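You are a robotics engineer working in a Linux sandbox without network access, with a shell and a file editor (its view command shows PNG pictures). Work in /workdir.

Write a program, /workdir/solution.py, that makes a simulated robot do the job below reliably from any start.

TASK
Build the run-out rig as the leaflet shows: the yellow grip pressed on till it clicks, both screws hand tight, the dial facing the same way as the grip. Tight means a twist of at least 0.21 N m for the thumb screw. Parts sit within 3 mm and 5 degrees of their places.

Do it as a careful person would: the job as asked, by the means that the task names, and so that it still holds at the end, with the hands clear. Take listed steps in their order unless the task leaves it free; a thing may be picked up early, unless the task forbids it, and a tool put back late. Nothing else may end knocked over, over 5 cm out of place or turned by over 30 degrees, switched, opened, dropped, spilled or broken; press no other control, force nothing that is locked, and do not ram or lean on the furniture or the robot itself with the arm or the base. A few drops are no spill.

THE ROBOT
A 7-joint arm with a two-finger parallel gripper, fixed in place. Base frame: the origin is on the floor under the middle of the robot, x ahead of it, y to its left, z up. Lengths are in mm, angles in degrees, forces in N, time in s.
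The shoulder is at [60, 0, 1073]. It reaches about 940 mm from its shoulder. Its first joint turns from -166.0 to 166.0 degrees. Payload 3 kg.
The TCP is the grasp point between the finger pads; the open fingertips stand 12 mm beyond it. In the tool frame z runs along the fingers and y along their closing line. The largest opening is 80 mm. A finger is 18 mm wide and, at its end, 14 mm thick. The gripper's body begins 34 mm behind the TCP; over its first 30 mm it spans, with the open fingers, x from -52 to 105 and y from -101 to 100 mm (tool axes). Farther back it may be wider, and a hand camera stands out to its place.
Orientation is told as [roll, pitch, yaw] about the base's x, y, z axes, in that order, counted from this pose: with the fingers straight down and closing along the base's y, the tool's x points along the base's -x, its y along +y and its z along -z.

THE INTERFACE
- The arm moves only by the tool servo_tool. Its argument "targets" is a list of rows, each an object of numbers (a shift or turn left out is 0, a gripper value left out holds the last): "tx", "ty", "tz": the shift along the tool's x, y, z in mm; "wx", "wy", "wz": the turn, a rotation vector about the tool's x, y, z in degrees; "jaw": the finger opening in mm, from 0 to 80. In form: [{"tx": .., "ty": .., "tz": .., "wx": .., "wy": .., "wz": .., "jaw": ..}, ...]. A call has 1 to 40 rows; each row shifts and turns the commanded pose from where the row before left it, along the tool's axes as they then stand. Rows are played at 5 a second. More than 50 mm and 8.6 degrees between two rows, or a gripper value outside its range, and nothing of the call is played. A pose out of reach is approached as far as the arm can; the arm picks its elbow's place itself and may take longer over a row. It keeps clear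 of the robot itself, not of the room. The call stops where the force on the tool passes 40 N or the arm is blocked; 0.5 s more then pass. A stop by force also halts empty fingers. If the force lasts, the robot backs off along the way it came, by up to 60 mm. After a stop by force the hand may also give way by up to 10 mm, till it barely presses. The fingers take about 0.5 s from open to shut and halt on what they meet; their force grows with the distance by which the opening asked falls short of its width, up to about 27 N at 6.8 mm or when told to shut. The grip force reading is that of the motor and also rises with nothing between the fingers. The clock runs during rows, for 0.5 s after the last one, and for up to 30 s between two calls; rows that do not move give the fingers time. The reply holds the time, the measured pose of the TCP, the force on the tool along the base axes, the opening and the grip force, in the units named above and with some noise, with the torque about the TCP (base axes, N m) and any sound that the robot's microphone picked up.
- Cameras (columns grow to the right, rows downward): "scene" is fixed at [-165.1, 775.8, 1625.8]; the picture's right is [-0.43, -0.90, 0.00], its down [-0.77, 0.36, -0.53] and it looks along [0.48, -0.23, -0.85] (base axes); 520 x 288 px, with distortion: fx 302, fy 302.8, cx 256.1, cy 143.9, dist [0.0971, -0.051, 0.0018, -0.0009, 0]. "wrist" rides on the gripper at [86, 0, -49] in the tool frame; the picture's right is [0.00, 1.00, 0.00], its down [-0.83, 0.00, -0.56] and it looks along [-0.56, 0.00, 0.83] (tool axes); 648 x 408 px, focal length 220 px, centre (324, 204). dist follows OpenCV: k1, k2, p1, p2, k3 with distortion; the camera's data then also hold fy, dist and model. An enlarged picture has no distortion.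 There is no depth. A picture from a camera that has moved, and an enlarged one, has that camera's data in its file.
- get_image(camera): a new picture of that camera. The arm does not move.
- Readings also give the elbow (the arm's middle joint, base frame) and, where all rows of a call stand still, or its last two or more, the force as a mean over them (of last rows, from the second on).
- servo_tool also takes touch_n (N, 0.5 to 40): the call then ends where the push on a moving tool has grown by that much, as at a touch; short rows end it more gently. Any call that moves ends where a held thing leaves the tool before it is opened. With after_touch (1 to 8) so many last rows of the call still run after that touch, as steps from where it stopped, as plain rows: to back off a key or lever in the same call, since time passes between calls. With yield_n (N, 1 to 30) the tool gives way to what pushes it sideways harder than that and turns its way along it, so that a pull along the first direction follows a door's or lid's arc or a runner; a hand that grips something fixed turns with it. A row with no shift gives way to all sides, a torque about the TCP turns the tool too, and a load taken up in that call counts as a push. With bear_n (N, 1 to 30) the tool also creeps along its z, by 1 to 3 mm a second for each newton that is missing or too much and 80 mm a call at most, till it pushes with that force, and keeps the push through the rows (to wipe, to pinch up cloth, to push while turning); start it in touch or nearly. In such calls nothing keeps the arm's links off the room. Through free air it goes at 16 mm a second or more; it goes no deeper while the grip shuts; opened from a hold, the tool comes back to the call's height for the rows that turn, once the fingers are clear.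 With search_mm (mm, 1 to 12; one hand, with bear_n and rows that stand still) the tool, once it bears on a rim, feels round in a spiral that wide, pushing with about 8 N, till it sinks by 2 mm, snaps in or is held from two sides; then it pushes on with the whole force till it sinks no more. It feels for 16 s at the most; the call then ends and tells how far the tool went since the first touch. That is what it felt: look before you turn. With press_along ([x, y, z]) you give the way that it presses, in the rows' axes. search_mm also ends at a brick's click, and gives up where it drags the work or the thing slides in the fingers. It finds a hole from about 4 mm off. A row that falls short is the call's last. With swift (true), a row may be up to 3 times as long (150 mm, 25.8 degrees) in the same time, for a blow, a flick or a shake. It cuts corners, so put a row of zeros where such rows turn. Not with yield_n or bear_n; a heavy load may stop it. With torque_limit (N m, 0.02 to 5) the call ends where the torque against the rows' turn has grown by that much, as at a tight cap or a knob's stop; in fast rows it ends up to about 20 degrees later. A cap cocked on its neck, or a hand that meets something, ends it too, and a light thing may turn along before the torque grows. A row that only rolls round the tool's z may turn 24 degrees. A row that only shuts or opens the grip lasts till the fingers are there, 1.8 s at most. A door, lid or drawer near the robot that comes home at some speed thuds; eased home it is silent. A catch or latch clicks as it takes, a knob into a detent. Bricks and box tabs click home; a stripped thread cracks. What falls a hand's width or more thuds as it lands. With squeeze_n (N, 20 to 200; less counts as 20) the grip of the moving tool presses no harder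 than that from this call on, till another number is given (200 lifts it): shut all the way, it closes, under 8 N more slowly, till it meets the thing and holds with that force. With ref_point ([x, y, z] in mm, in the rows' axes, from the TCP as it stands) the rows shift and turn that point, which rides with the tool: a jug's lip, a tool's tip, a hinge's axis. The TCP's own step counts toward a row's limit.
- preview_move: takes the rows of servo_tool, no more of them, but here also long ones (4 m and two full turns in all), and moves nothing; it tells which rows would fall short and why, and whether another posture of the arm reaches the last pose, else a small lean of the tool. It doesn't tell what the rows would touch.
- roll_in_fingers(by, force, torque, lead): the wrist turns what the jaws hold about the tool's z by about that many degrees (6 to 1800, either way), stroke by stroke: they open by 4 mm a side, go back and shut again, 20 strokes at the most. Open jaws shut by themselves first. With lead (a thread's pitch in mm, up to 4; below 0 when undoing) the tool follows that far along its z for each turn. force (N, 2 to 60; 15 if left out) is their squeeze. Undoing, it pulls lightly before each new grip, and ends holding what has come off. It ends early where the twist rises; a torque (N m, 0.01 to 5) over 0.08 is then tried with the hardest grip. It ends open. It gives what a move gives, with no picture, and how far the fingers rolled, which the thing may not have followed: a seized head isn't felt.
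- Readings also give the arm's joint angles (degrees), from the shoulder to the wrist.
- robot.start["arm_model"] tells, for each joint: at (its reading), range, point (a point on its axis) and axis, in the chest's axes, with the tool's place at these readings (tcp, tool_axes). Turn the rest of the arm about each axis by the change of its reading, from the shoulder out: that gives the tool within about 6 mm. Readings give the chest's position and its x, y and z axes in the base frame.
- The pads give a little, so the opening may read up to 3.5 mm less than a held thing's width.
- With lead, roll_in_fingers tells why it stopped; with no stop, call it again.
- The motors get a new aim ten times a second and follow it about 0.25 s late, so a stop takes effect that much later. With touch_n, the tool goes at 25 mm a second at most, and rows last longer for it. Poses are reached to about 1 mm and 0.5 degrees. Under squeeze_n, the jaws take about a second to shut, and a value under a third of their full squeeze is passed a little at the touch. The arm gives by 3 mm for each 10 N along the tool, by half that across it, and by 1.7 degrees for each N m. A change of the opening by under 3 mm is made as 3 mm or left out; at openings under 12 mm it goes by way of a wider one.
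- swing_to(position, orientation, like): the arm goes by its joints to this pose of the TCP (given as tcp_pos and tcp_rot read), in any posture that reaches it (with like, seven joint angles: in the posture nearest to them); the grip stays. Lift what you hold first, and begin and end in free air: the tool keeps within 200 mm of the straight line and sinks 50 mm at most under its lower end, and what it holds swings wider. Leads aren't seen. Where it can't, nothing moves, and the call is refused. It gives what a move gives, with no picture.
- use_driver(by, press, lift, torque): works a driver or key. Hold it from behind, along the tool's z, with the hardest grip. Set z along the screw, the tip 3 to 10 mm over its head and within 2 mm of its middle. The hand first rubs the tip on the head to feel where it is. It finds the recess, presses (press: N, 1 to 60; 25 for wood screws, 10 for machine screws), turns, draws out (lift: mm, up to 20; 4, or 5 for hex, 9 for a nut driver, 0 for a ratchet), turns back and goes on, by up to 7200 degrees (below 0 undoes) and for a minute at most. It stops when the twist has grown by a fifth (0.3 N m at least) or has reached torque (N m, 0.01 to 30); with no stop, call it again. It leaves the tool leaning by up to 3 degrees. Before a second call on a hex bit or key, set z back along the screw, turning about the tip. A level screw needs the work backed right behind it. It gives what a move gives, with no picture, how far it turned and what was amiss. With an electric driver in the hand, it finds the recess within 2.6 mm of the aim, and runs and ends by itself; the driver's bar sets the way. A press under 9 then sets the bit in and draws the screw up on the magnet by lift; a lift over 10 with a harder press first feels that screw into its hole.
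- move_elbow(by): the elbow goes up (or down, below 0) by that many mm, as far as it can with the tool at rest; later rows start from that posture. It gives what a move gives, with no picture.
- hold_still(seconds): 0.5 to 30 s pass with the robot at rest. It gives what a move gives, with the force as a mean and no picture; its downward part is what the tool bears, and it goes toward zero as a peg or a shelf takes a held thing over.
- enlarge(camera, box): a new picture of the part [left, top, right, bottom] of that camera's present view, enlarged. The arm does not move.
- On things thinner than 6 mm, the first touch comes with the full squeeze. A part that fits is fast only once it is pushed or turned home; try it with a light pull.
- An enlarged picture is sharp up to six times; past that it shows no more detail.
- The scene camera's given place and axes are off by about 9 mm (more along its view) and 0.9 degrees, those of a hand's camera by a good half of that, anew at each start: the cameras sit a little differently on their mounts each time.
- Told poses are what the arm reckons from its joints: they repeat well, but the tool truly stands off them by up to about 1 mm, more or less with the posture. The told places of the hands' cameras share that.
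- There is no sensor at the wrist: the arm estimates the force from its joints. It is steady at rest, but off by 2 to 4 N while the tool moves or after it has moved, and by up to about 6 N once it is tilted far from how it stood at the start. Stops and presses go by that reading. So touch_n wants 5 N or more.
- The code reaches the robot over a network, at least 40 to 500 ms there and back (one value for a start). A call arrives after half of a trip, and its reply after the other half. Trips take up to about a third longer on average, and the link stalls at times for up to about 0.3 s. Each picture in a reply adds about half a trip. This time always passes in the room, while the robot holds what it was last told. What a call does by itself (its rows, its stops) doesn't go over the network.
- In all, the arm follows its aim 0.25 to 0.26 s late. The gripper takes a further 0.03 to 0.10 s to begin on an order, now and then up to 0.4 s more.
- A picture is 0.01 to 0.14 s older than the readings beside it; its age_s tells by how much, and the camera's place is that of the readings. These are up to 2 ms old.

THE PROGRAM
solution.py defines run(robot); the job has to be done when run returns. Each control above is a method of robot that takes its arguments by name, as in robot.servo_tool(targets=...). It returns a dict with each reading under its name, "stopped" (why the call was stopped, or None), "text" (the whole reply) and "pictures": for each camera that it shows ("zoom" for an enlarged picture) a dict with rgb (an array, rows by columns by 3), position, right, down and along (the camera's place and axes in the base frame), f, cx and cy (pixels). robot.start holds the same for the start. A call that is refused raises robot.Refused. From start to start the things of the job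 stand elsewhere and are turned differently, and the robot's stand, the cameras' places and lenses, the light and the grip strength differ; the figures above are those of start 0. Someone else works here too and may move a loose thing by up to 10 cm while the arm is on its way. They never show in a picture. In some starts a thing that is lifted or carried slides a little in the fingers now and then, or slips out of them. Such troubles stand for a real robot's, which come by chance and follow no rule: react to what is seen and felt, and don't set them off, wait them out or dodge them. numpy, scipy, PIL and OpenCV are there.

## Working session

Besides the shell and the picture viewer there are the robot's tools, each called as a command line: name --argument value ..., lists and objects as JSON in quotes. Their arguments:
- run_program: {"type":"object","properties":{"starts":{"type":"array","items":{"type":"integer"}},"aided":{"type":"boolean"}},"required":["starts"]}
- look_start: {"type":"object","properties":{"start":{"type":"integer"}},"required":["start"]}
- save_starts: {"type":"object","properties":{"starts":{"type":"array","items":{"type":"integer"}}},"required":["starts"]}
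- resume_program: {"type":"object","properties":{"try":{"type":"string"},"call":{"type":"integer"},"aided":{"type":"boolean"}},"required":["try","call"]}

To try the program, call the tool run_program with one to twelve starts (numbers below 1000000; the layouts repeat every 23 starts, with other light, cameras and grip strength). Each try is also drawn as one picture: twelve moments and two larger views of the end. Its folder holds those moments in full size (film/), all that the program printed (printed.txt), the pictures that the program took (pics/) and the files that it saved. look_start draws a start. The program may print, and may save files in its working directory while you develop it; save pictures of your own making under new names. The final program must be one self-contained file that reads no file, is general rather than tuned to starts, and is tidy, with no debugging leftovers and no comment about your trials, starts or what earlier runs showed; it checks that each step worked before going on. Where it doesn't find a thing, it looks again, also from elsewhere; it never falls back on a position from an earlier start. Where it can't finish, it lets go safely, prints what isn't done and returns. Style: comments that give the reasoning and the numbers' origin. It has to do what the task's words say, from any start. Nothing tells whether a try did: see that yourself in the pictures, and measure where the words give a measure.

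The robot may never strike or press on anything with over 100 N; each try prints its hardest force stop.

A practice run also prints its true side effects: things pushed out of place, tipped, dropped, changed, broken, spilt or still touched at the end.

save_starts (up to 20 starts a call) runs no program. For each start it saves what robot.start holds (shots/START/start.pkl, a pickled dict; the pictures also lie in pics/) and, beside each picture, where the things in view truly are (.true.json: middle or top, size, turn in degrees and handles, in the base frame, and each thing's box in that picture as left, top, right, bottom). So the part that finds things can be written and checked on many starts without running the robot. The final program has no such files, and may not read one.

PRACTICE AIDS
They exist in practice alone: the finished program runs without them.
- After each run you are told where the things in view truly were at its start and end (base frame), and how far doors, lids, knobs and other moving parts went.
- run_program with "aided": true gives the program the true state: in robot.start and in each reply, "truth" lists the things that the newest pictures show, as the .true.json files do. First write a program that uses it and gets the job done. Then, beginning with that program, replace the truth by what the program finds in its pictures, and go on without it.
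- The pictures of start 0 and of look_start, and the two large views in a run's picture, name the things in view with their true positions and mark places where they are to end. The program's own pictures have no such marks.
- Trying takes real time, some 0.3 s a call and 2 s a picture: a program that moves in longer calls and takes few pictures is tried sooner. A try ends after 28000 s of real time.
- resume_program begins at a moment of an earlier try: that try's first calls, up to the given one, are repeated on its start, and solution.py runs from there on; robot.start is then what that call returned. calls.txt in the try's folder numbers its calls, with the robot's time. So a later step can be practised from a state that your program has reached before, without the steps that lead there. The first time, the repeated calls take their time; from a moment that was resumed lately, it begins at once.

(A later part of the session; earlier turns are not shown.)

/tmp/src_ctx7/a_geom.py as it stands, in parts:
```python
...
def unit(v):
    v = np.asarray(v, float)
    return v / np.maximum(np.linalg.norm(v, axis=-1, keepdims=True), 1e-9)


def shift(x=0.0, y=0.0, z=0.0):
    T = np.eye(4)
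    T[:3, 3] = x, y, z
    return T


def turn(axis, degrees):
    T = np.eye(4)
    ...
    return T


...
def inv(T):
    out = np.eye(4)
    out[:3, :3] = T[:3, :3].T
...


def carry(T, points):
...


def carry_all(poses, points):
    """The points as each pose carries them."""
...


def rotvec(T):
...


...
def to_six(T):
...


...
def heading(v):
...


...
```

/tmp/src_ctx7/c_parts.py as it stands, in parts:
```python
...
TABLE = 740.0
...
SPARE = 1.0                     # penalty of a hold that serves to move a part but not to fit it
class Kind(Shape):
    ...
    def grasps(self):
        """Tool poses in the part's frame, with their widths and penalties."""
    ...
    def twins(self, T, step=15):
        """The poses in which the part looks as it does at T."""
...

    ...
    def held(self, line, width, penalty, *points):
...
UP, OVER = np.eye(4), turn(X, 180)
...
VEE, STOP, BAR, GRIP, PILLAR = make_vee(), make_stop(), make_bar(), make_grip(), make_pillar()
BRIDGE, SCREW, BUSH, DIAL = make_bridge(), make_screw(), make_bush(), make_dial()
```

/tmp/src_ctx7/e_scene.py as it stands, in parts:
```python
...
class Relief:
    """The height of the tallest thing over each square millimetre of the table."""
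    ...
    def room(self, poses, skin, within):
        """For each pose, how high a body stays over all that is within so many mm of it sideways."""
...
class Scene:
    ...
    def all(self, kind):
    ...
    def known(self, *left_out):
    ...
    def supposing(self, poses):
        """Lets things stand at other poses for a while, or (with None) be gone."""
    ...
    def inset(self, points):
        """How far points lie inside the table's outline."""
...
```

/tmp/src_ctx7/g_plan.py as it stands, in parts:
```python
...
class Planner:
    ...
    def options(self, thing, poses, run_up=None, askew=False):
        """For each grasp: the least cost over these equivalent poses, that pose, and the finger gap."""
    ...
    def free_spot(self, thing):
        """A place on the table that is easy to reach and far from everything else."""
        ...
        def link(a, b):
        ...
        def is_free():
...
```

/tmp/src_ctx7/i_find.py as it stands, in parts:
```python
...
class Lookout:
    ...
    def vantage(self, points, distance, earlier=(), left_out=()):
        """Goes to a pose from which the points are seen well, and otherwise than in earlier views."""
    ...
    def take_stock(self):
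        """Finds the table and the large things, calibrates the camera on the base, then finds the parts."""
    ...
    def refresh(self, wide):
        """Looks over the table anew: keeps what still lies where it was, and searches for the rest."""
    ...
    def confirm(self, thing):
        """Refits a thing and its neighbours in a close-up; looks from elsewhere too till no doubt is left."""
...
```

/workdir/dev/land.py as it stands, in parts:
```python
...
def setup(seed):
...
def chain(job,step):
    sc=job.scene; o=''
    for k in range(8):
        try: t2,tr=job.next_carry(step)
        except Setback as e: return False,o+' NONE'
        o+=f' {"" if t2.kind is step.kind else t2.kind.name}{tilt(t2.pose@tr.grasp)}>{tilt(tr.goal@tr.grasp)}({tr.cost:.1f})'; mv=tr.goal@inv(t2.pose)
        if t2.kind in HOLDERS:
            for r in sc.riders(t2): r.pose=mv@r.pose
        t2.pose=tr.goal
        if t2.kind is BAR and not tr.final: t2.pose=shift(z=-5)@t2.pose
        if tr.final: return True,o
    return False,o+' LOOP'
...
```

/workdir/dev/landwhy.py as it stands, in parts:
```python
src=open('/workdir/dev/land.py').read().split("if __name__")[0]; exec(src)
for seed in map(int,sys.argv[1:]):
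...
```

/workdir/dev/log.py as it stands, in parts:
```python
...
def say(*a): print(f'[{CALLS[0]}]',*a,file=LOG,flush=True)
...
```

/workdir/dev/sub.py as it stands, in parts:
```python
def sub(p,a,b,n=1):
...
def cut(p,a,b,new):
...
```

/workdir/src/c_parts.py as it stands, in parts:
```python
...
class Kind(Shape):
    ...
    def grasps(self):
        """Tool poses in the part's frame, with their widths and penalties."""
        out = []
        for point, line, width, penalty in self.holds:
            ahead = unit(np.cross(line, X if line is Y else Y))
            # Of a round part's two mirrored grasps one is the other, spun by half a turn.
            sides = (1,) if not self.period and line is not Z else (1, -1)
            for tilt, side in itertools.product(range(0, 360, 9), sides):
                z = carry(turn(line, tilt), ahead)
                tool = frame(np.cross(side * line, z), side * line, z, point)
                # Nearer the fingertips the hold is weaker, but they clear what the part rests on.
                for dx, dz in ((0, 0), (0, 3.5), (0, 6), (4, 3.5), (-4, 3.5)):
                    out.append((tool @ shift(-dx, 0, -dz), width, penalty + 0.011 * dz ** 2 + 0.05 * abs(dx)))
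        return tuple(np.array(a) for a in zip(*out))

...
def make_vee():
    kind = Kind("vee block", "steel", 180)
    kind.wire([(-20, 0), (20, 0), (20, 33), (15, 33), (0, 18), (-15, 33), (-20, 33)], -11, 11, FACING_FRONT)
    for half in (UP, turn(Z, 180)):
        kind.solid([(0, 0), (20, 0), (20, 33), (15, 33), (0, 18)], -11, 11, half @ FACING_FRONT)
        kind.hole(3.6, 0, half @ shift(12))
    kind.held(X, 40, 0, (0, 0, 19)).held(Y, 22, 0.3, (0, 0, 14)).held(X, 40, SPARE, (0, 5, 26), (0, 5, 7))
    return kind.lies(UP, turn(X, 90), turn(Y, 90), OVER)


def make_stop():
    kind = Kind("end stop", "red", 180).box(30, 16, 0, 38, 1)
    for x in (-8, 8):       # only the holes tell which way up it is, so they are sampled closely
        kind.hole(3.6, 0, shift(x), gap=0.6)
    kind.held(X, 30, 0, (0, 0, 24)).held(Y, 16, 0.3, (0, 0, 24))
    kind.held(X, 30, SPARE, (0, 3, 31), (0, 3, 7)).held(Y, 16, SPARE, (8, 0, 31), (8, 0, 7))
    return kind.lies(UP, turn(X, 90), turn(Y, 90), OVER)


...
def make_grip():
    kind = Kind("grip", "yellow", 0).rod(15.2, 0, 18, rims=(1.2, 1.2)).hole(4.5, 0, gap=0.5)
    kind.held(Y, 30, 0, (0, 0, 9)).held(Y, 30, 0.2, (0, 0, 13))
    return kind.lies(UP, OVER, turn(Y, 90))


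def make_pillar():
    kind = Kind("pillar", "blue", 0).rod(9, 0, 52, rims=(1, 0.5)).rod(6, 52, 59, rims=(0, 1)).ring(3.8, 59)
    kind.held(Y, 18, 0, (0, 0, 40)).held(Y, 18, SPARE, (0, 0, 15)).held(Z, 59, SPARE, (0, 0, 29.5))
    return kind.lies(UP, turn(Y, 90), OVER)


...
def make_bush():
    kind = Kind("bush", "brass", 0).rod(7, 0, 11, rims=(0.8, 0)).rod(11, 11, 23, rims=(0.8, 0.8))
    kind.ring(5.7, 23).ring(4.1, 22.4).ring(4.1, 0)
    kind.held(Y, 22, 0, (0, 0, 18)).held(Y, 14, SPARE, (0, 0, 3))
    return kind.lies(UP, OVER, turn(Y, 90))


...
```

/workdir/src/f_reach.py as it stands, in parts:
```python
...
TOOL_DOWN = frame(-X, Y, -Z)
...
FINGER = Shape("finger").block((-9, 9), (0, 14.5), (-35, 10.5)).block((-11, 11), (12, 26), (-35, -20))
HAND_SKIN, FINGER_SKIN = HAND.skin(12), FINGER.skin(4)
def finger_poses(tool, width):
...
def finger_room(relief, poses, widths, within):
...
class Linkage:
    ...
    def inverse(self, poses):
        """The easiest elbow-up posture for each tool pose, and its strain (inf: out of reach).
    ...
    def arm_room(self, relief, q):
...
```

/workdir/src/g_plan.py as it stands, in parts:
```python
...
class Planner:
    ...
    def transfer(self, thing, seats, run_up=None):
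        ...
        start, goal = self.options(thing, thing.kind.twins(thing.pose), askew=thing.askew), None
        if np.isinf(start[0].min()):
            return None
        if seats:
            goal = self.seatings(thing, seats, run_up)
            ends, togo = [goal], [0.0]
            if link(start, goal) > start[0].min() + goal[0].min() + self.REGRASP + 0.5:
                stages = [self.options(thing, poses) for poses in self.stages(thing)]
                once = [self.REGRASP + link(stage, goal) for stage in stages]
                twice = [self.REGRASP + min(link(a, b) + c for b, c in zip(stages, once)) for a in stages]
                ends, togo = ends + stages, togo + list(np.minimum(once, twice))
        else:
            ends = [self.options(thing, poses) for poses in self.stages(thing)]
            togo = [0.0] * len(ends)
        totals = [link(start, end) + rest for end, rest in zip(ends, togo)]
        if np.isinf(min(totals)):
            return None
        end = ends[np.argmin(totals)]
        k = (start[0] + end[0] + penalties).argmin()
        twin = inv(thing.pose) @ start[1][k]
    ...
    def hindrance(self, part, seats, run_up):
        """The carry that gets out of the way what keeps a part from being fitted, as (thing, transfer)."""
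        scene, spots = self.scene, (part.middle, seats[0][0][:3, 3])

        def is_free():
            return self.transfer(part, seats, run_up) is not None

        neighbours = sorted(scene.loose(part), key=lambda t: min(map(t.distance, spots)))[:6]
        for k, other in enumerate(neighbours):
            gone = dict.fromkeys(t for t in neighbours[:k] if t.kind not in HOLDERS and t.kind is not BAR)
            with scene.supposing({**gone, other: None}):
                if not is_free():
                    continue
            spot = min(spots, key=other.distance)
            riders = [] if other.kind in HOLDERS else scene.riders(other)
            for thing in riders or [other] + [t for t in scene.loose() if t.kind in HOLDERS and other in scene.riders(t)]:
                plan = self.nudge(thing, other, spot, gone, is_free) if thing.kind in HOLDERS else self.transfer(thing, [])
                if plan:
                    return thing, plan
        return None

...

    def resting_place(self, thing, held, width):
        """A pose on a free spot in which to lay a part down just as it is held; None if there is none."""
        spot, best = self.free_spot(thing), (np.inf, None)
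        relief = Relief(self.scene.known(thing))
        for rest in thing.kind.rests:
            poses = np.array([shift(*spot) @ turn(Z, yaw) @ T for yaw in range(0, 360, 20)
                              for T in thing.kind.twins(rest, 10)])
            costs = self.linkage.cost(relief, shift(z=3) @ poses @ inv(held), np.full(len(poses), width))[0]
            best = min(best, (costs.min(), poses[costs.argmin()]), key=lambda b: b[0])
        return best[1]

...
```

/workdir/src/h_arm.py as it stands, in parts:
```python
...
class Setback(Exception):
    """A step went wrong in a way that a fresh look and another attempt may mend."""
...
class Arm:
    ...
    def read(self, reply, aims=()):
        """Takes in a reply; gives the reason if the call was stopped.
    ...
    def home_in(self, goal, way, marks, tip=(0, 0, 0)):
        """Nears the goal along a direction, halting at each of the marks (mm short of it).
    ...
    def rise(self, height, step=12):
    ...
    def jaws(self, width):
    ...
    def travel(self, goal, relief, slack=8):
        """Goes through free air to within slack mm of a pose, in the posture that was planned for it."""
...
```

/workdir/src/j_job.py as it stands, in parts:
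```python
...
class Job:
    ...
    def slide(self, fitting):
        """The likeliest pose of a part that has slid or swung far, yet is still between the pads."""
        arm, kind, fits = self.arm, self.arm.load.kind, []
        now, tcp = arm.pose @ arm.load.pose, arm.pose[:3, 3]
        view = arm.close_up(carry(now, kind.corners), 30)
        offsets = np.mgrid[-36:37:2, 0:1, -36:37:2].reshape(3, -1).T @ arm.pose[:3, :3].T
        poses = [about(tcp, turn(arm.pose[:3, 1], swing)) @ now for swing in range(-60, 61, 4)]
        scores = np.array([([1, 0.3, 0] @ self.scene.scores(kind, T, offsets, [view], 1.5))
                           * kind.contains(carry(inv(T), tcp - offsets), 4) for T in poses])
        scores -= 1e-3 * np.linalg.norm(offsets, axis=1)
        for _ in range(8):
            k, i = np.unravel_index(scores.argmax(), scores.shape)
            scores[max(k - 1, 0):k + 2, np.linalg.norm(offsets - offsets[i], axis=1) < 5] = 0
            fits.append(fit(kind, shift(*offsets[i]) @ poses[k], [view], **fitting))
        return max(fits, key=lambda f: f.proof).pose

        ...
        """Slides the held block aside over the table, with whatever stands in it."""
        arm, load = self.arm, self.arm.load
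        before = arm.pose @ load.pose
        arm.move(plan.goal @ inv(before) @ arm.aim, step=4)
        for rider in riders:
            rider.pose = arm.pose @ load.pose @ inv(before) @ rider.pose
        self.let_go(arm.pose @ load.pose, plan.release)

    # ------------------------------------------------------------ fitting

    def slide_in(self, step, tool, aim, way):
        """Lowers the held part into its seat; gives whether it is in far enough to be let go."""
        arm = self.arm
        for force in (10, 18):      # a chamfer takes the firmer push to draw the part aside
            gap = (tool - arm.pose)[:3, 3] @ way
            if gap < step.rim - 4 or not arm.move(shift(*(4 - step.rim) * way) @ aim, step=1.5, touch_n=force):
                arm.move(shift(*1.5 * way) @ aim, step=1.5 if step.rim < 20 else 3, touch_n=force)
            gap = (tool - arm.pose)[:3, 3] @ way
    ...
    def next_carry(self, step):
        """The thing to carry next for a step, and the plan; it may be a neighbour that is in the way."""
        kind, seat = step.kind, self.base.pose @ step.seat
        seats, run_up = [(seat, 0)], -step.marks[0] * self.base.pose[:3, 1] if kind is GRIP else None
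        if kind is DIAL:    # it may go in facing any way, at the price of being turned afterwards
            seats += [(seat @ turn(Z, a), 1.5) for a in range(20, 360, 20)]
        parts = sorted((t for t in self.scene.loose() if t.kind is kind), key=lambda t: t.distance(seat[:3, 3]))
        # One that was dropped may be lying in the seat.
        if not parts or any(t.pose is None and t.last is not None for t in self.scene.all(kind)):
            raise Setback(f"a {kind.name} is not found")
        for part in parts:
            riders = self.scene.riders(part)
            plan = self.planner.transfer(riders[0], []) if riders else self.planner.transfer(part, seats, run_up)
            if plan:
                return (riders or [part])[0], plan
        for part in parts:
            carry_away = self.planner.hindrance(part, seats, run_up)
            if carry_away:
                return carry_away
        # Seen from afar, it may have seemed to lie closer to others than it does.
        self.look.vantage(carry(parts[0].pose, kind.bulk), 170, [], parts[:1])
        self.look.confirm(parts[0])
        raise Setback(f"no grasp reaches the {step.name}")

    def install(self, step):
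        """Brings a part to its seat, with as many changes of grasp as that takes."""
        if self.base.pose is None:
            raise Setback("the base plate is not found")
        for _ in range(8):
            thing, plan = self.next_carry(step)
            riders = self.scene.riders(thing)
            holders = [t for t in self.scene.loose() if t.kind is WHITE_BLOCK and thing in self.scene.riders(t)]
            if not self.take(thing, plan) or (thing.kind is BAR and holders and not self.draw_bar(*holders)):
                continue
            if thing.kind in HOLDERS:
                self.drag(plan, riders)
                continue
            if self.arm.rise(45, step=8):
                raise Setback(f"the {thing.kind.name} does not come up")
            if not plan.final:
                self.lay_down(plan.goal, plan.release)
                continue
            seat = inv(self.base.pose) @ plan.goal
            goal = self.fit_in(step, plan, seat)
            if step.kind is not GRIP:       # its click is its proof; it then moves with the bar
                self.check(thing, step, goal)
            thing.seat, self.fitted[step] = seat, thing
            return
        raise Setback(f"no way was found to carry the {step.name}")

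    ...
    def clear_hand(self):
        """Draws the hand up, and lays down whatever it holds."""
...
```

```bash
cd /workdir; cat > /tmp/e.py <<'E'
exec(open('dev/sub.py').read())
sub('c','''                # Nearer the fingertips the hold is weaker, but they clear what the part rests on.
                for dx, dz in ((0, 0), (0, 3.5), (0, 6), (4, 3.5), (-4, 3.5)):
                    out.append((tool @ shift(-dx, 0, -dz), width, penalty + 0.011 * dz ** 2 + 0.05 * abs(dx)))
''','''                # Nearer the fingertips and their corners the hold is weaker, but they clear what the part rests on.
                for dx, dz, weak in ((0, 0, 0), (0, 3.5, 0.13), (0, 6, 0.4), (4, 3.5, 0.33), (-4, 3.5, 0.33),
                                     (6, 7, SPARE + 2), (-6, 7, SPARE + 2)):
                    out.append((tool @ shift(-dx, 0, -dz), width, penalty + weak))
''')
sub('c','''.held(X, 40, SPARE, (0, 5, 26), (0, 5, 7))
''','''.held(X, 40, SPARE, (0, 5, 26), (0, 5, 7))
    kind.held(Z, 33, SPARE + 2, (16, 0, 16.5), (16, 4, 16.5), (16, -4, 16.5))
''')
sub('c','''.held(Y, 16, SPARE, (8, 0, 31), (8, 0, 7))
''','''.held(Y, 16, SPARE, (8, 0, 31), (8, 0, 7))
    kind.held(Z, 38, SPARE + 1, (0, 0, 19), (8, 0, 19))
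''')
sub('c','''.held(Y, 30, 0.2, (0, 0, 13))''','''.held(Y, 30, 0.2, (0, 0, 13)).held(Z, 18, SPARE + 1, (0, 0, 9))''')
sub('c','''.held(Y, 18, SPARE, (0, 0, 15)).held(Z, 59''','''.held(Y, 18, SPARE, (0, 0, 8), (0, 0, 24)).held(Z, 59''')
sub('c','''.held(Y, 14, SPARE, (0, 0, 3))''','''.held(Y, 14, SPARE, (0, 0, 3)).held(Z, 23, SPARE + 1, (0, 0, 11.5))''')
sub('g','''                once = [self.REGRASP + link(stage, goal) for stage in stages]
                twice = [self.REGRASP + min(link(a, b) + c for b, c in zip(stages, once)) for a in stages]
                ends, togo = ends + stages, togo + list(np.minimum(once, twice))
''','''                ends, togo = ends + stages, np.r_[0, np.full(len(stages), np.inf)]
                links = self.REGRASP + np.array([[link(stage, end) for end in ends] for stage in stages])
                for _ in range(4):      # turning a low part over takes up to four changes of grasp
                    togo[1:] = (links + togo).min(1)
''')
sub('g','''            with scene.supposing({**gone, other: None}):
                if not is_free():
                    continue
''','''            with scene.supposing(gone):
                if gone and is_free():
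                    break
                with scene.supposing({other: None}):
                    if not is_free():
                        continue
''')
sub('g','''    def resting_place(self''','''    def shove(self, thing):
        """A push with the shut fingers that slides a part to where they can take it, as (tool, shift); or None."""
        kind, others, best = thing.kind, Relief(self.scene.known(thing)), (np.inf, None)
        relief, hull = self.relief(thing, thing.pose), carry(thing.pose, kind.hull)
        middle, tips = carry(thing.pose, kind.bulk).mean(0), carry_all(np.array(finger_poses(UP, 0)), FINGER.corners)
        for bearing in range(0, 360, 15):
            way, tools = carry(turn(Z, bearing), X), []
            # A side of the fingertips meets the part low down, on the line through its middle.
            for yaw, tilt in itertools.product(range(0, 360, 90), (0, 20, -20, 40)):
                tool = turn(Z, bearing + yaw) @ turn(Y, tilt) @ TOOL_DOWN
                level = hull[:, 2].min() + 2.5 - carry(tool, tips)[..., 2].min()
                line = np.array([shift(*(*middle[:2], level) - back * way) @ tool for back in range(10, 110, 3)])
                clear = np.flatnonzero(finger_room(Relief([thing]), line, 5, 3) > 0)
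                tools.append(line[clear[0] if len(clear) else -1])
            tools = np.array(tools)
            costs = self.linkage.cost(relief, tools, np.zeros(len(tools)))[0]
            for length in range(10, 130, 10):
                move = shift(*length * way)
                costs = np.maximum(costs, self.linkage.cost(others, move @ tools, np.zeros(len(tools)))[0])
                if (np.isinf(costs.min()) or others.room((move @ thing.pose)[None], kind.hull, 0)[0] < -2
                        or self.scene.inset(middle + length * way) < 50):
                    break
                if length % 30 == 0 and costs.min() + length / 30 < best[0]:
                    cost = (self.options(thing, kind.twins(move @ thing.pose))[0] + kind.grasps[2]).min()
                    best = min(best, (costs.min() + length / 30 + cost, (tools[costs.argmin()], move)), key=lambda b: b[0])
        return best[1]

    def resting_place(self''')
cut('j','''        # Seen from afar, it may have seemed to lie closer''','''    def install(self''','''        return parts[0], None

''')
sub('j','''it may be a neighbour that is in the way."""''','''it may be a neighbour that is in the way.

        The plan is None if no grasp reaches the part.
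        """''')
sub('j','''        for _ in range(8):
            thing, plan = self.next_carry(step)
''','''        looked = False
        for _ in range(10):
            thing, plan = self.next_carry(step)
            if plan is None:    # seen from afar, it may only have seemed to lie too close to others
                if looked:
                    self.shove(thing)
                self.look.vantage(carry(thing.pose, thing.kind.bulk), 170, [], [thing])
                self.look.confirm(thing)
                looked = True
                continue
''')
sub('j','''    # ------------------------------------------------------------ fitting
''','''    def shove(self, thing):
        """Pushes a part that no grasp reaches out into the open."""
        arm, push = self.arm, self.planner.shove(thing)
        if push is None:
            raise Setback(f"no grasp reaches the {thing.kind.name}")
        tool, move = push
        arm.jaws(0)
        arm.travel(shift(z=70) @ tool, self.look.relief())
        aim = arm.home_in(tool, -Z, (45, 32, 22))
        if arm.move(aim, step=5, touch_n=8) and (arm.pose - tool)[2, 3] > 2.5:
            raise Setback(f"a finger has met something beside the {thing.kind.name}")
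        arm.move(move @ arm.aim, step=4, touch_n=10)
        gone = (arm.pose - tool)[:3, 3] * (1, 1, 0)
        thing.pose = shift(*gone - 6 * unit(gone)) @ thing.pose     # the fingers began 6 mm clear of it
        thing.pose[2, 3] -= self.look.relief(thing).room(thing.pose[None], thing.kind.hull, 0)[0]
        arm.move(shift(*-4 * unit(gone)) @ arm.aim, shift(*70 * Z - 4 * unit(gone)) @ arm.aim, step=12)
        arm.jaws(80)

    # ------------------------------------------------------------ fitting
''')
E
python3 /tmp/e.py; cat dev/sub.py; python3 - <<'E'
s=open('/workdir/dev/land.py').read()
s=s.replace("""        o+=f' {"" if""","""        if tr is None:
            p=job.planner.shove(t2)
            if p is None: return False,o+' NONE'
            t2.pose=p[1]@t2.pose; t2.pose[2,3]-=Relief(sc.known(t2)).room(t2.pose[None],t2.kind.hull,0)[0]; o+=f' shove{np.linalg.norm(p[1][:3,3]):.0f}/{tilt(p[0])}'; continue
        o+=f' {"" if""")
open('/workdir/dev/land.py','w').write(s)
E
B=$(grep BAD /tmp/land.txt | cut -d' ' -f1); (OMP_NUM_THREADS=1 timeout 560 python3 dev/land.py l $(echo $B | cut -d' ' -f1-18) > /tmp/l1.txt 2>&1 &  OMP_NUM_THREADS=1 timeout 560 python3 dev/land.py l $(echo $B | cut -d' ' -f19-) > /tmp/l2.txt 2>&1; wait); cat /tmp/l1.txt /tmp/l2.txt | cut -c1-190
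```

```text
def sub(p,a,b,n=1):
    p=p if '/' in p else [f for f in __import__('glob').glob('/workdir/src/*.py') if f.split('/')[-1].startswith(p+'_')][0]
    s=open(p).read(); assert s.count(a)>=1,(p,a); open(p,'w').write(s.replace(a,b) if n==0 else s.replace(a,b,n))
def cut(p,a,b,new):
    p=p if '/' in p else [f for f in __import__('glob').glob('/workdir/src/*.py') if f.split('/')[-1].startswith(p+'_')][0]
    s=open(p).read(); i=s.index(a); j=s.index(b,i); open(p,'w').write(s[:i]+new+s[j:])
0 ok  15 bridge rest0 push20 z0 [(2, 'base'), (18, 'pillar')]  shove60/0 18>18(5.7) 0>0(0.2) 7s
7 ok  17 bridge rest0 push3 z0 [(2, 'base'), (41, 'pillar')]  shove60/0 0>0(2.4) 5s
9 BAD 7 bush rest2 push44 z0 [(2, 'base'), (25, 'end stop')]  NONE 3s
13 BAD 16 bush rest2 push0 z0 [(4, 'base'), (18, 'pillar')]  NONE 3s
44 ok  12 front vee block rest2 push0 z0 [(16, 'white block'), (38, 'test bar')]  test bar63>27(2.7) 27>27(13.8) 54>36(4.2) 37s
48 BAD 2 grip rest2 push0 z19 [(2, 'base'), (3, 'vee block')]  NONE 4s
54 ok  5 end stop rest1 push44 z0 [(2, 'base'), (49, 'vee block')]  0>0(10.1) 18>72(5.0) 22s
59 ok  14 bridge rest0 push14 z0 [(1, 'base'), (24, 'black block')]  36>36(9.9) 0>0(0.3) 2s
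67 BAD 14 grip rest1 push0 z0 [(46, 'bush'), (135, 'pillar')]  shove30/0 shove30/0 shove30/0 shove30/0 shove30/0 shove30/0 shove30/0 shove30/0 LOOP 119s
68 ok  8 first pillar rest1 push8 z20 [(1, 'base'), (4, 'vee block')]  0>0(13.8) 27>63(4.6) 4s
70 ok  11 grip rest1 push7 z20 [(0, 'base'), (2, 'vee block')]  18>72(12.8) 1>0(0.1) 6s
72 ok  17 bush rest1 push0 z0 [(50, 'black block'), (64, 'leaflet')]  18>73(18.0) 1>0(8.6) 45>45(5.4) 1>0(0.4) 13s
78 ok  13 first pillar rest1 push50 z19 [(1, 'base'), (7, 'vee block')]  0>0(10.9) 27>63(2.1) 2s
86 ok  17 bridge rest0 push0 z0 [(34, 'base'), (56, 'black block')]  shove30/20 0>0(0.3) 7s
91 BAD 13 test bar rest0 push34 z0 [(3, 'bush'), (45, 'white block')]  NONE 5s
117 ok  2 bush rest1 push0 z0 [(88, 'white block'), (181, 'leaflet')]  27>64(16.4) 35>53(5.4) 1>0(0.4) 10s
122 ok  15 second screw rest0 push42 z0 [(3, 'dial'), (82, 'leaflet')]  10>12(10.8) 37>45(1.4) 2s
137 ok  8 bush rest1 push0 z0 [(201, 'base'), (222, 'end stop')]  27>63(19.2) 0>0(8.5) 45>45(5.3) 1>0(0.4) 14s
157 ok  0 test bar rest0 push0 z31 [(1, 'white block'), (61, 'grip')]  36>36(10.2) 0>0(0.4) 2s
160 BAD 1 second pillar rest1 push0 z0 [(7, 'base'), (30, 'grip')]  NONE 3s
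161 ok  17 first pillar rest1 push10 z0 [(3, 'base'), (11, 'end stop')]  shove120/20 27>63(3.2) 5s
168 ok  6 test bar rest0 push0 z0 [(10, 'white block'), (102, 'leaflet')]  shove30/0 0>0(5.6) 0>0(0.4) 7s
176 ok  4 bush rest1 push0 z0 [(47, 'leaflet'), (76, 'base')]  0>1(18.6) 62>27(14.4) 45>44(5.5) 1>0(0.4) 15s
186 BAD 0 second pillar rest1 push3 z20 [(1, 'base'), (2, 'end stop')]  NONE 4s
194 ok  16 bush rest2 push0 z0 [(30, 'base'), (50, 'pillar')]  21>9(10.8) 45>45(5.3) 0>0(0.4) 9s
215 ok  15 bush rest2 push0 z0 [(50, 'white block'), (57, 'leaflet')]  0>1(10.6) 45>45(5.4) 1>0(0.4) 10s
219 BAD 2 first screw rest0 push28 z0 [(3, 'base'), (11, 'leaflet')]  NONE 4s
221 BAD 6 first pillar rest1 push54 z0 [(2, 'base'), (13, 'pillar')]  NONE 4s
225 ok  15 bridge rest0 push58 z0 [(2, 'base'), (21, 'end stop')]  shove90/20 18>18(1.4) 4s
238 ok  11 grip rest2 push31 z21 [(1, 'base'), (4, 'vee block')]  0>1(5.5) 1>0(0.1) 6s
246 ok  12 test bar rest0 push44 z0 [(1, 'white block'), (102, 'bush')]  white block1>1(0.2) 27>27(7.9) 0>0(0.4) 5s
251 BAD 1 second pillar rest1 push0 z21 [(1, 'base'), (5, 'vee block')]  NONE 4s
259 ok  26 bridge rest0 push10 z0 [(2, 'base'), (46, 'black block')]  27>27(8.8) 0>0(0.4) 2s
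267 BAD 10 second pillar rest1 push0 z0 [(8, 'base'), (18, 'leaflet')]  NONE 4s
277 BAD 1 second pillar rest1 push0 z21 [(1, 'base'), (2, 'vee block')]  NONE 4s
304 BAD 13 second pillar rest1 push33 z19 [(1, 'base'), (3, 'vee block')]  NONE 4s
319 ok  16 end stop rest1 push24 z20 [(0, 'base'), (1, 'vee block')]  0>0(11.5) 54>36(6.3) 0>0(0.0) 23s
339 BAD 0 test bar rest0 push30 z0 [(1, 'white block'), (29, 'leaflet')]  NONE 5s
341 ok  17 bridge rest0 push0 z0 [(25, 'base'), (28, 'grip')]  shove30/40 0>0(2.3) 5s
345 ok  5 bridge rest0 push0 z0 [(3, 'base'), (23, 'end stop')]  shove90/20 0>0(2.2) 6s
367 ok  13 grip rest2 push6 z0 [(3, 'base'), (58, 'vee block')]  0>0(10.8) 9>9(0.3) 6s
381 ok  14 second screw rest0 push17 z0 [(2, 'base'), (11, 'black block')]  10>12(14.3) 37>45(1.4) 2s
```

```bash
cd /workdir; cat > /tmp/t.py <<'E'
src=open('/workdir/dev/land.py').read().split("if __name__")[0]; exec(src)
def why(L,relief,poses,widths):
    a=(poses[:,2,2]<-.3)&(np.abs(poses[:,2,1])<.3); b=a&(finger_room(relief,poses,widths+5,1)>.8); c=b&(relief.room(poses,HAND_SKIN,6)>4)
    q,st=L.inverse(poses); d=c&np.isfinite(st); e=d&(L.arm_room(relief,q)>=10); f=e&np.isfinite(L.inverse(shift(z=70)@poses)[1])
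    return [int(x.sum()) for x in (a,b,c,d,e,f)]
for seed in map(int,sys.argv[1:]):
    job,step,thing,run,i,s=setup(seed); self=job.planner; kind=thing.kind
    others=Relief(self.scene.known(thing)); relief,hull=self.relief(thing,thing.pose),carry(thing.pose,kind.hull)
    g,w,_=kind.grasps; tw=kind.twins(thing.pose)
    print(seed,kind.name,'grasp filter',why(self.linkage,relief,(tw[:,None]@g).reshape(-1,4,4),np.tile(w,len(tw))),'inset',self.scene.inset(thing.middle))
    middle,tips=carry(thing.pose,kind.bulk).mean(0),carry_all(np.array(finger_poses(UP,0)),FINGER.corners)
    for bearing in range(0,360,15):
        way,tools=carry(turn(Z,bearing),X),[]
        for yaw,tilt in itertools.product(range(0,360,90),(0,20,-20,40)):
            tool=turn(Z,bearing+yaw)@turn(Y,tilt)@TOOL_DOWN
            level=hull[:,2].min()+2.5-carry(tool,tips)[...,2].min()
            line=np.array([shift(*(*middle[:2],level)-back*way)@tool for back in range(10,110,3)])
            clear=np.flatnonzero(finger_room(Relief([thing]),line,5,3)>0); tools.append(line[clear[0] if len(clear) else -1])
        tools=np.array(tools); rooms=[round(others.room((shift(*l*way)@thing.pose)[None],kind.hull,0)[0]) for l in (10,20,30,60)]
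        if min(rooms[:3])>=-2: print('   ',bearing,why(self.linkage,relief,tools,np.zeros(16)),why(self.linkage,others,shift(*30*way)@tools,np.zeros(16)),rooms)
E
OMP_NUM_THREADS=1 python3 /tmp/t.py 91 9 160 251 186 267 2>&1 | cut -c1-150
```

```text
91 test bar grasp filter [4606, 182, 86, 0, 0, 0] inset 202.73781372625604
    0 [16, 6, 6, 4, 4, 4] [16, 0, 0, 0, 0, 0] [0, 0, 0, 0]
    15 [16, 0, 0, 0, 0, 0] [16, 5, 2, 0, 0, 0] [0, 0, 0, 0]
    30 [16, 0, 0, 0, 0, 0] [16, 8, 1, 0, 0, 0] [0, 0, 0, 0]
    45 [16, 2, 2, 2, 2, 2] [16, 14, 11, 0, 0, 0] [0, 0, 0, 0]
    60 [16, 4, 4, 2, 2, 2] [16, 15, 12, 1, 1, 1] [0, 0, 0, 0]
    75 [16, 13, 9, 4, 4, 4] [16, 16, 12, 1, 1, 1] [0, 0, 0, 0]
    90 [16, 13, 8, 0, 0, 0] [16, 16, 10, 2, 2, 2] [0, 0, 0, 0]
    105 [16, 10, 5, 0, 0, 0] [16, 16, 8, 3, 3, 3] [0, 0, 0, 0]
    120 [16, 16, 3, 0, 0, 0] [16, 16, 5, 1, 1, 1] [0, 0, 0, 0]
    135 [16, 10, 5, 0, 0, 0] [16, 16, 7, 0, 0, 0] [0, 0, 0, 0]
    150 [16, 16, 4, 0, 0, 0] [16, 16, 9, 0, 0, 0] [0, 0, 0, 0]
    330 [16, 16, 15, 3, 2, 2] [16, 16, 15, 3, 2, 2] [0, 0, 0, 0]
    345 [16, 16, 15, 10, 10, 10] [16, 9, 9, 5, 5, 5] [0, 0, 0, 0]
9 bush grasp filter [6804, 0, 0, 0, 0, 0] inset 228.12724234506032
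    0 [16, 0, 0, 0, 0, 0] [16, 0, 0, 0, 0, 0] [0, 0, 0, 0]
    15 [16, 0, 0, 0, 0, 0] [16, 6, 2, 2, 2, 2] [0, 0, 0, 0]
    30 [16, 0, 0, 0, 0, 0] [16, 4, 2, 2, 2, 2] [0, 0, 0, 0]
    45 [16, 0, 0, 0, 0, 0] [16, 2, 0, 0, 0, 0] [0, 0, 0, 0]
    60 [16, 0, 0, 0, 0, 0] [16, 0, 0, 0, 0, 0] [0, 0, 0, 0]
    75 [16, 0, 0, 0, 0, 0] [16, 0, 0, 0, 0, 0] [0, 0, 0, 0]
    90 [16, 0, 0, 0, 0, 0] [16, 0, 0, 0, 0, 0] [0, 0, 0, 0]
    105 [16, 0, 0, 0, 0, 0] [16, 2, 0, 0, 0, 0] [0, 0, 0, 0]
    300 [16, 0, 0, 0, 0, 0] [16, 0, 0, 0, 0, 0] [0, 0, 0, 0]
    315 [16, 0, 0, 0, 0, 0] [16, 0, 0, 0, 0, 0] [0, 0, 0, 0]
    330 [16, 0, 0, 0, 0, 0] [16, 0, 0, 0, 0, 0] [0, 0, 0, 0]
    345 [16, 0, 0, 0, 0, 0] [16, 0, 0, 0, 0, 0] [0, 0, 0, 0]
160 pillar grasp filter [7462, 0, 0, 0, 0, 0] inset 320.7725780766598
    0 [16, 0, 0, 0, 0, 0] [16, 4, 0, 0, 0, 0] [0, 0, 0, 0]
    15 [16, 0, 0, 0, 0, 0] [16, 2, 0, 0, 0, 0] [0, 0, 0, 0]
    30 [16, 0, 0, 0, 0, 0] [16, 0, 0, 0, 0, 0] [0, 0, 0, -6]
    45 [16, 0, 0, 0, 0, 0] [16, 1, 1, 0, 0, 0] [0, 0, 0, -5]
    60 [16, 0, 0, 0, 0, 0] [16, 6, 0, 0, 0, 0] [0, 0, 0, 0]
    75 [16, 0, 0, 0, 0, 0] [16, 5, 1, 1, 1, 1] [0, 0, 0, 0]
    90 [16, 0, 0, 0, 0, 0] [16, 8, 0, 0, 0, 0] [0, 0, 0, 0]
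    105 [16, 0, 0, 0, 0, 0] [16, 7, 0, 0, 0, 0] [0, 0, 0, 0]
    120 [16, 0, 0, 0, 0, 0] [16, 5, 0, 0, 0, 0] [0, 0, 0, 0]
    135 [16, 0, 0, 0, 0, 0] [16, 4, 0, 0, 0, 0] [0, 0, 0, 0]
    345 [16, 0, 0, 0, 0, 0] [16, 11, 2, 2, 2, 2] [0, 0, 0, 0]
251 pillar grasp filter [7462, 0, 0, 0, 0, 0] inset 261.0138946636962
    0 [16, 0, 0, 0, 0, 0] [16, 0, 0, 0, 0, 0] [0, 0, 0, 0]
    15 [16, 0, 0, 0, 0, 0] [16, 0, 0, 0, 0, 0] [0, 0, 0, 0]
    270 [16, 0, 0, 0, 0, 0] [16, 5, 2, 2, 2, 2] [0, 0, 0, 0]
    285 [16, 0, 0, 0, 0, 0] [16, 5, 5, 5, 5, 5] [0, 0, 0, 0]
    300 [16, 0, 0, 0, 0, 0] [16, 4, 4, 4, 4, 4] [0, 0, 0, 0]
    315 [16, 0, 0, 0, 0, 0] [16, 3, 3, 3, 3, 3] [0, 0, 0, 0]
    330 [16, 0, 0, 0, 0, 0] [16, 0, 0, 0, 0, 0] [0, 0, 0, 0]
    345 [16, 0, 0, 0, 0, 0] [16, 0, 0, 0, 0, 0] [0, 0, 0, 0]
186 pillar grasp filter [7462, 0, 0, 0, 0, 0] inset 243.71561280266064
    135 [16, 0, 0, 0, 0, 0] [16, 0, 0, 0, 0, 0] [0, 0, 0, 3]
    150 [16, 0, 0, 0, 0, 0] [16, 0, 0, 0, 0, 0] [0, 0, 0, 20]
    165 [16, 0, 0, 0, 0, 0] [16, 5, 0, 0, 0, 0] [0, 0, 0, 9]
    180 [16, 0, 0, 0, 0, 0] [16, 5, 1, 1, 1, 1] [0, 0, 0, 20]
    195 [16, 0, 0, 0, 0, 0] [16, 3, 3, 3, 3, 3] [0, 0, 0, 9]
    210 [16, 0, 0, 0, 0, 0] [16, 0, 0, 0, 0, 0] [0, 0, 0, 3]
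    225 [16, 0, 0, 0, 0, 0] [16, 0, 0, 0, 0, 0] [0, 0, 0, 1]
    240 [16, 0, 0, 0, 0, 0] [16, 2, 0, 0, 0, 0] [0, 0, 0, 3]
    255 [16, 0, 0, 0, 0, 0] [16, 0, 0, 0, 0, 0] [0, 0, 0, 3]
267 pillar grasp filter [7462, 430, 0, 0, 0, 0] inset 237.58560591940739
    105 [16, 0, 0, 0, 0, 0] [16, 8, 0, 0, 0, 0] [0, 0, 0, -23]
    120 [16, 0, 0, 0, 0, 0] [16, 8, 0, 0, 0, 0] [0, 0, 0, 0]
    135 [16, 0, 0, 0, 0, 0] [16, 4, 0, 0, 0, 0] [0, 0, 0, 0]
    150 [16, 2, 1, 0, 0, 0] [16, 0, 0, 0, 0, 0] [0, 0, 0, 0]
    165 [16, 14, 0, 0, 0, 0] [16, 2, 0, 0, 0, 0] [0, 0, 0, 0]
    180 [16, 0, 0, 0, 0, 0] [16, 7, 0, 0, 0, 0] [0, 0, 0, 0]
    195 [16, 0, 0, 0, 0, 0] [16, 8, 0, 0, 0, 0] [0, 0, 0, -29]
    210 [16, 0, 0, 0, 0, 0] [16, 12, 0, 0, 0, 0] [0, 0, 0, -59]
```

```bash
cd /workdir; cat dev/build.py dev/h0.py dev/h6.py; cat > dev/h7.py <<'E'
# shove / top-drag experiment
def run(robot):
    job=Job(robot); arm,look,sc=job.arm,job.look,job.scene
    look.take_stock()
    def see(t):
        look.vantage(carry(t.pose,t.kind.bulk),170,[],[t]); look.confirm(t)
    def topdrag(t,way,L,F):
        see(t); P=t.pose; mid=carry(P,t.kind.bulk).mean(0); others=look.relief(t)
        tools=np.array([shift(*mid[:2],TABLE)@turn(Z,heading(way)+a)@TOOL_DOWN for a in (90,270,0,180)])
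        tools[:,2,3]-=finger_room(Relief([t]),tools,0,0)
        c=np.maximum(arm.linkage.cost(others,tools,np.zeros(4))[0],arm.linkage.cost(others,shift(*way*L)@tools,np.zeros(4))[0])+[0,0,2,2]
        if np.isinf(c.min()) or others.room((shift(*way*L)@P)[None],t.kind.hull,3)[0]<-2: return say('RES skip',t.kind.name)
        tool=tools[c.argmin()]; arm.jaws(0); arm.travel(shift(z=70)@tool,look.relief()); aim=arm.home_in(tool,-Z,(30,18,8))
        arm.move(shift(z=-5)@aim,step=1.5,touch_n=F); z=(arm.pose-tool)[2,3]; f0=arm.force
        arm.move(shift(*way*L)@arm.aim,step=4); f1=arm.force; arm.rise(70); arm.jaws(80)
        t.pose=shift(*way*L*.7)@P
        try: see(t); say('RES top',t.kind.name,'axis.way %.1f'%(P[:3,2]@way),'L',L,'dz %.1f'%z,f0,f1,'moved %.1f'%((t.middle-carry(P,t.kind.middle))@way),to_six(inv(P)@t.pose))
        except Setback: say('RES lost',t.kind.name); look.refresh(False)
    def push(t):
        see(t); P=t.pose
        try:
            job.shove(t); Q=t.pose; see(t); say('RES push',t.kind.name,'pred',(Q-P)[:3,3],'real',t.middle-carry(P,t.kind.middle),'turn',rotvec(t.pose@inv(P)))
        except Setback as e: say('RES lost',t.kind.name,e); job.clear_hand(); look.refresh(False)
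    def inward(t): return unit((job.planner.free_spot(t)-t.middle)*(1,1,0))
    b=sc.all(BRIDGE)[0]; topdrag(b,inward(b),30,8); push(b)
    for p in sc.all(PILLAR):
        if p.pose is not None and abs(p.pose[2,2])<.5:
            a=p.pose[:3,2]*np.sign(p.pose[:3,2]@inward(p)); n=np.cross(Z,a); n*=np.sign(n@inward(p))
            topdrag(p,n,22,8); topdrag(p,a,30,8); push(p)
    for k in (GRIP,BUSH): t=sc.all(k)[0]; topdrag(t,inward(t),30,8)
    for k in (SCREW,GRIP,DIAL): push(sc.all(k)[0])
    print(''.join(l for l in open('log.txt') if 'RES' in l))
E
python3 dev/build.py dev/h7.py
```

```text
# usage: build.py [harness.py] [state.pkl] : concatenates src (+ a practice harness, + a saved state) into solution.py
import glob,sys,base64
s=''.join(open(f).read() for f in sorted(glob.glob('/workdir/src/[a-z]_*.py')))
if len(sys.argv)>1:
    st=base64.b64encode(open(sys.argv[2],'rb').read()).decode() if len(sys.argv)>2 else ''
    s+=f'\n\nSTATE="{st}"\n'+open('/workdir/dev/log.py').read()+open(sys.argv[1]).read()
compile(s,'solution.py','exec'); open('/workdir/solution.py','w').write(s)
SKIP+=['tightening']
# forced drops over the rig: DROPS = kinds by start's layout slot
SKIP+=['tightening']
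_fit_in=Job.fit_in; TODO={}; DICE=np.random.default_rng(1)
def fit_in(s,step,plan,seat):
    if TODO.get(step.name,0)>0:
        TODO[step.name]-=1; arm=s.arm; relief=s.look.relief()
        T=shift(*DICE.uniform(-35,35,2),0)@plan.goal@inv(arm.load.pose)
        T[2,3]+=max(25-relief.room((T@arm.load.pose)[None],arm.load.kind.hull,25)[0],25-relief.room(T[None],HAND_SKIN,25)[0],25-finger_room(relief,T[None],80,10)[0])
        arm.travel(T,relief); say('FORCED DROP',step.name,T[:3,3]); l=arm.load; arm.load=None; arm.jaws(l.width+20); arm.rise(40); arm.load=l
        l.pose=inv(arm.pose)@T@l.pose; arm.jaws(0); arm.jaws(0)
    return _fit_in(s,step,plan,seat)
Job.fit_in=fit_in
PLAN={(597.1,-357.4,1814.3):[0,1,2,3,4,5],(-302.5,736.6,1370.6):[4,5,6,7,10],(531.8,-289.6,1515.4):[0,7,8,9,11],(174.4,615.9,1538.9):[2,3,8,10,11]}
def run(robot):
    global DICE
    k=int(abs(robot.start['pictures']['scene']['position'][0])*10); DICE=np.random.default_rng(k)
    names=[s.name for s in STEPS]; pick=PLAN[min(PLAN,key=lambda p:np.abs(np.array(p)-robot.start['pictures']['scene']['position']).sum())]
    for i in pick: TODO[names[i]]=TODO.get(names[i],0)+1
    say('drops',TODO); _run(robot)
```

run_program --starts '[9,5]' --aided true

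```text
start 9: the program ran to its end; ended at 368 s after 161 calls; force stops 0; side effects: none; picture: runs/028_start9/film.png
truly, at the start (base frame, mm): rig base middle [444.0, 554.0, 754.0], turned 31.0 degrees; vee block middle [78.0, 685.0, 756.0], turned -25.0 degrees; vee block middle [140.0, 522.0, 756.0], turned 80.0 degrees; end stop middle [191.0, 560.0, 759.0], turned 155.0 degrees; test bar middle [192.0, 735.0, 818.0], turned -28.0 degrees; bridge pillar middle [265.0, 432.0, 769.0], turned -80.0 degrees; bridge pillar middle [322.0, 475.0, 749.0], turned -161.0 degrees; gauge bridge middle [357.0, 377.0, 746.0], turned 120.0 degrees; brass bush middle [411.0, 711.0, 751.0], turned 179.0 degrees; dial gauge middle [505.0, 301.0, 750.0], turned -126.0 degrees; turning grip middle [-48.0, 683.0, 749.0], turned -6.0 degrees; thumb screw middle [453.0, 198.0, 749.0], turned 85.0 degrees; thumb screw middle [695.0, 375.0, 749.0], turned -56.0 degrees; dial block middle [602.0, 369.0, 761.0], turned -45.0 degrees
truly, at the end (base frame, mm): rig base middle [444.0, 554.0, 754.0], turned 31.0 degrees; vee block middle [78.0, 685.0, 756.0], turned -25.0 degrees; vee block middle [140.0, 522.0, 756.0], turned 80.0 degrees; end stop middle [191.0, 560.0, 759.0], turned 155.0 degrees; test bar middle [192.0, 735.0, 818.0], turned -28.0 degrees; bridge pillar middle [265.0, 432.0, 769.0], turned -80.0 degrees; bridge pillar middle [310.0, 474.0, 749.0], turned -165.0 degrees; gauge bridge middle [371.0, 381.0, 746.0], turned 111.0 degrees; brass bush middle [419.0, 684.0, 751.0], turned -164.0 degrees; dial gauge middle [522.0, 290.0, 750.0], turned -127.0 degrees; turning grip middle [-63.0, 698.0, 749.0], turned -8.0 degrees; thumb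 screw middle [453.0, 198.0, 749.0], turned 85.0 degrees; thumb screw middle [695.0, 375.0, 749.0], turned -56.0 degrees; dial block middle [602.0, 369.0, 761.0], turned -45.0 degrees
[43] RES top bridge axis.way 0.0 L 30 dz 1.9 [ 0.6 -0.9  3.9] [-1.4  0.   0. ] moved 0.3 [-0.1 -0.4  0.7 -0.   0.  -0.1]
[56] RES push bridge pred [16.9  4.6  0.2] real [14.6  4.5 -0.2] turn [-0.  -0.  -9.2]
[69] RES top pillar axis.way 0.0 L 22 dz 1.1 [0.3 0.1 1.7] [ 1.2 -0.7  4. ] moved 10.9 [  0.  -11.5   1.1  -1.1  -0.    0. ]
[71] RES skip pillar
[84] RES push pillar pred [-23.1  -6.4   0.3] real [-20.1  -5.2   0.5] turn [-0.  -0.  -4.1]
[99] RES top grip axis.way -0.0 L 30 dz 2.2 [0.  0.  1.1] [-0.2 -0.3  1.1] moved 4.6 [ 3.9 -2.4 -0.1 -0.  -0.   0. ]
[114] RES top bush axis.way 0.0 L 30 dz 2.3 [ 1.1 -0.3  0.3] [-0.6  0.5  4. ] moved 29.1 [  4.3 -17.2  11.5  87.6  20.5  -1.4]
[116] RES lost thumb screw no grasp reaches the thumb screw
[148] RES push grip pred [-16.6  16.9  -0.1] real [-18.1  17.8  -0.1] turn [-0. -0.  0.]
[161] RES push dial pred [ 20.9 -12.6  -0.2] real [ 16.9 -11.4  -0.1] turn [-0.  0. -2.]

start 5: the program ran to its end; ended at 332 s after 131 calls; force stops 1, the hardest at 40 N; side effects: none; picture: runs/028_start5/film.png
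truly, at the start (base frame, mm): rig base middle [500.0, 183.0, 754.0], turned 178.0 degrees; vee block middle [510.0, 384.0, 756.0], turned 168.0 degrees; vee block middle [572.0, 341.0, 756.0], turned 80.0 degrees; end stop middle [741.0, 254.0, 759.0], turned 128.0 degrees; test bar middle [722.0, 491.0, 818.0], turned -108.0 degrees; bridge pillar middle [592.0, 468.0, 769.0], turned -16.0 degrees; bridge pillar middle [489.0, 532.0, 769.0], turned -44.0 degrees; gauge bridge middle [450.0, -157.0, 746.0], turned -75.0 degrees; brass bush middle [372.0, 460.0, 751.0], turned 28.0 degrees; dial gauge middle [676.0, 148.0, 750.0], turned -66.0 degrees; turning grip middle [668.0, 233.0, 749.0], turned 168.0 degrees; thumb screw middle [473.0, 13.0, 749.0], turned 28.0 degrees; thumb screw middle [580.0, -278.0, 749.0], turned -97.0 degrees; pillar block middle [700.0, 420.0, 755.0], turned -108.0 degrees
truly, at the end (base frame, mm): rig base middle [500.0, 183.0, 754.0], turned 178.0 degrees; vee block middle [510.0, 384.0, 756.0], turned 168.0 degrees; vee block middle [572.0, 341.0, 756.0], turned 80.0 degrees; end stop middle [741.0, 254.0, 759.0], turned 128.0 degrees; test bar middle [722.0, 491.0, 818.0], turned -108.0 degrees; bridge pillar middle [592.0, 468.0, 769.0], turned -16.0 degrees; bridge pillar middle [489.0, 532.0, 769.0], turned -44.0 degrees; gauge bridge middle [470.0, -156.0, 746.0], turned -85.0 degrees; brass bush middle [373.0, 457.0, 751.0], turned 28.0 degrees; dial gauge middle [676.0, 171.0, 750.0], turned -63.0 degrees; turning grip middle [644.0, 224.0, 749.0], turned 169.0 degrees; thumb screw middle [481.0, 19.0, 749.0], turned 68.0 degrees; thumb screw middle [580.0, -278.0, 749.0], turned -97.0 degrees; leaflet middle [902.0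, 148.0, 873.0], turned -83.0 degrees; dial block middle [637.0, -115.0, 761.0], turned -90.0 degrees; pillar block middle [700.0, 420.0, 755.0], turned -108.0 degrees
[46] RES top bridge axis.way -0.0 L 30 dz 2.0 [0.4 1.4 1.5] [ 0.6  0.8 -0.1] moved 3.1 [ 0.4 -3.2  0.9 -0.  -0.  -0.2]
[62] RES push bridge pred [21.7  0.3  0.1] real [18.5 -0.   0.1] turn [ 0.   0.  -9.8]
[77] RES top grip axis.way 0.0 L 30 dz 2.4 [ 0.3 -0.5  0.2] [ 2.1  0.6 -0.7] moved 3.0 [-0.6 -3.   0.4  0.   0.   0. ]
[92] RES top bush axis.way 0.0 L 30 dz 2.1 [ 1.  -0.6  0.5] [ 1.1  0.9 -0.2] moved 3.4 [ 1.1 -3.3  0.4 -0.  -0.  -0. ]
[105] RES push thumb screw pred [8.8 2.5 0.1] real [9.  5.2 0. ] turn [ 0.  -0.   1.6]
[118] RES push grip pred [-24.   -6.3  -0.2] real [-24.3  -7.   -0. ] turn [-0.  0. -0.]
[131] RES push dial pred [ 0.1 24.7 -0.4] real [ 0.4 24.1 -0. ] turn [ 0.  -0.   2.6]
```

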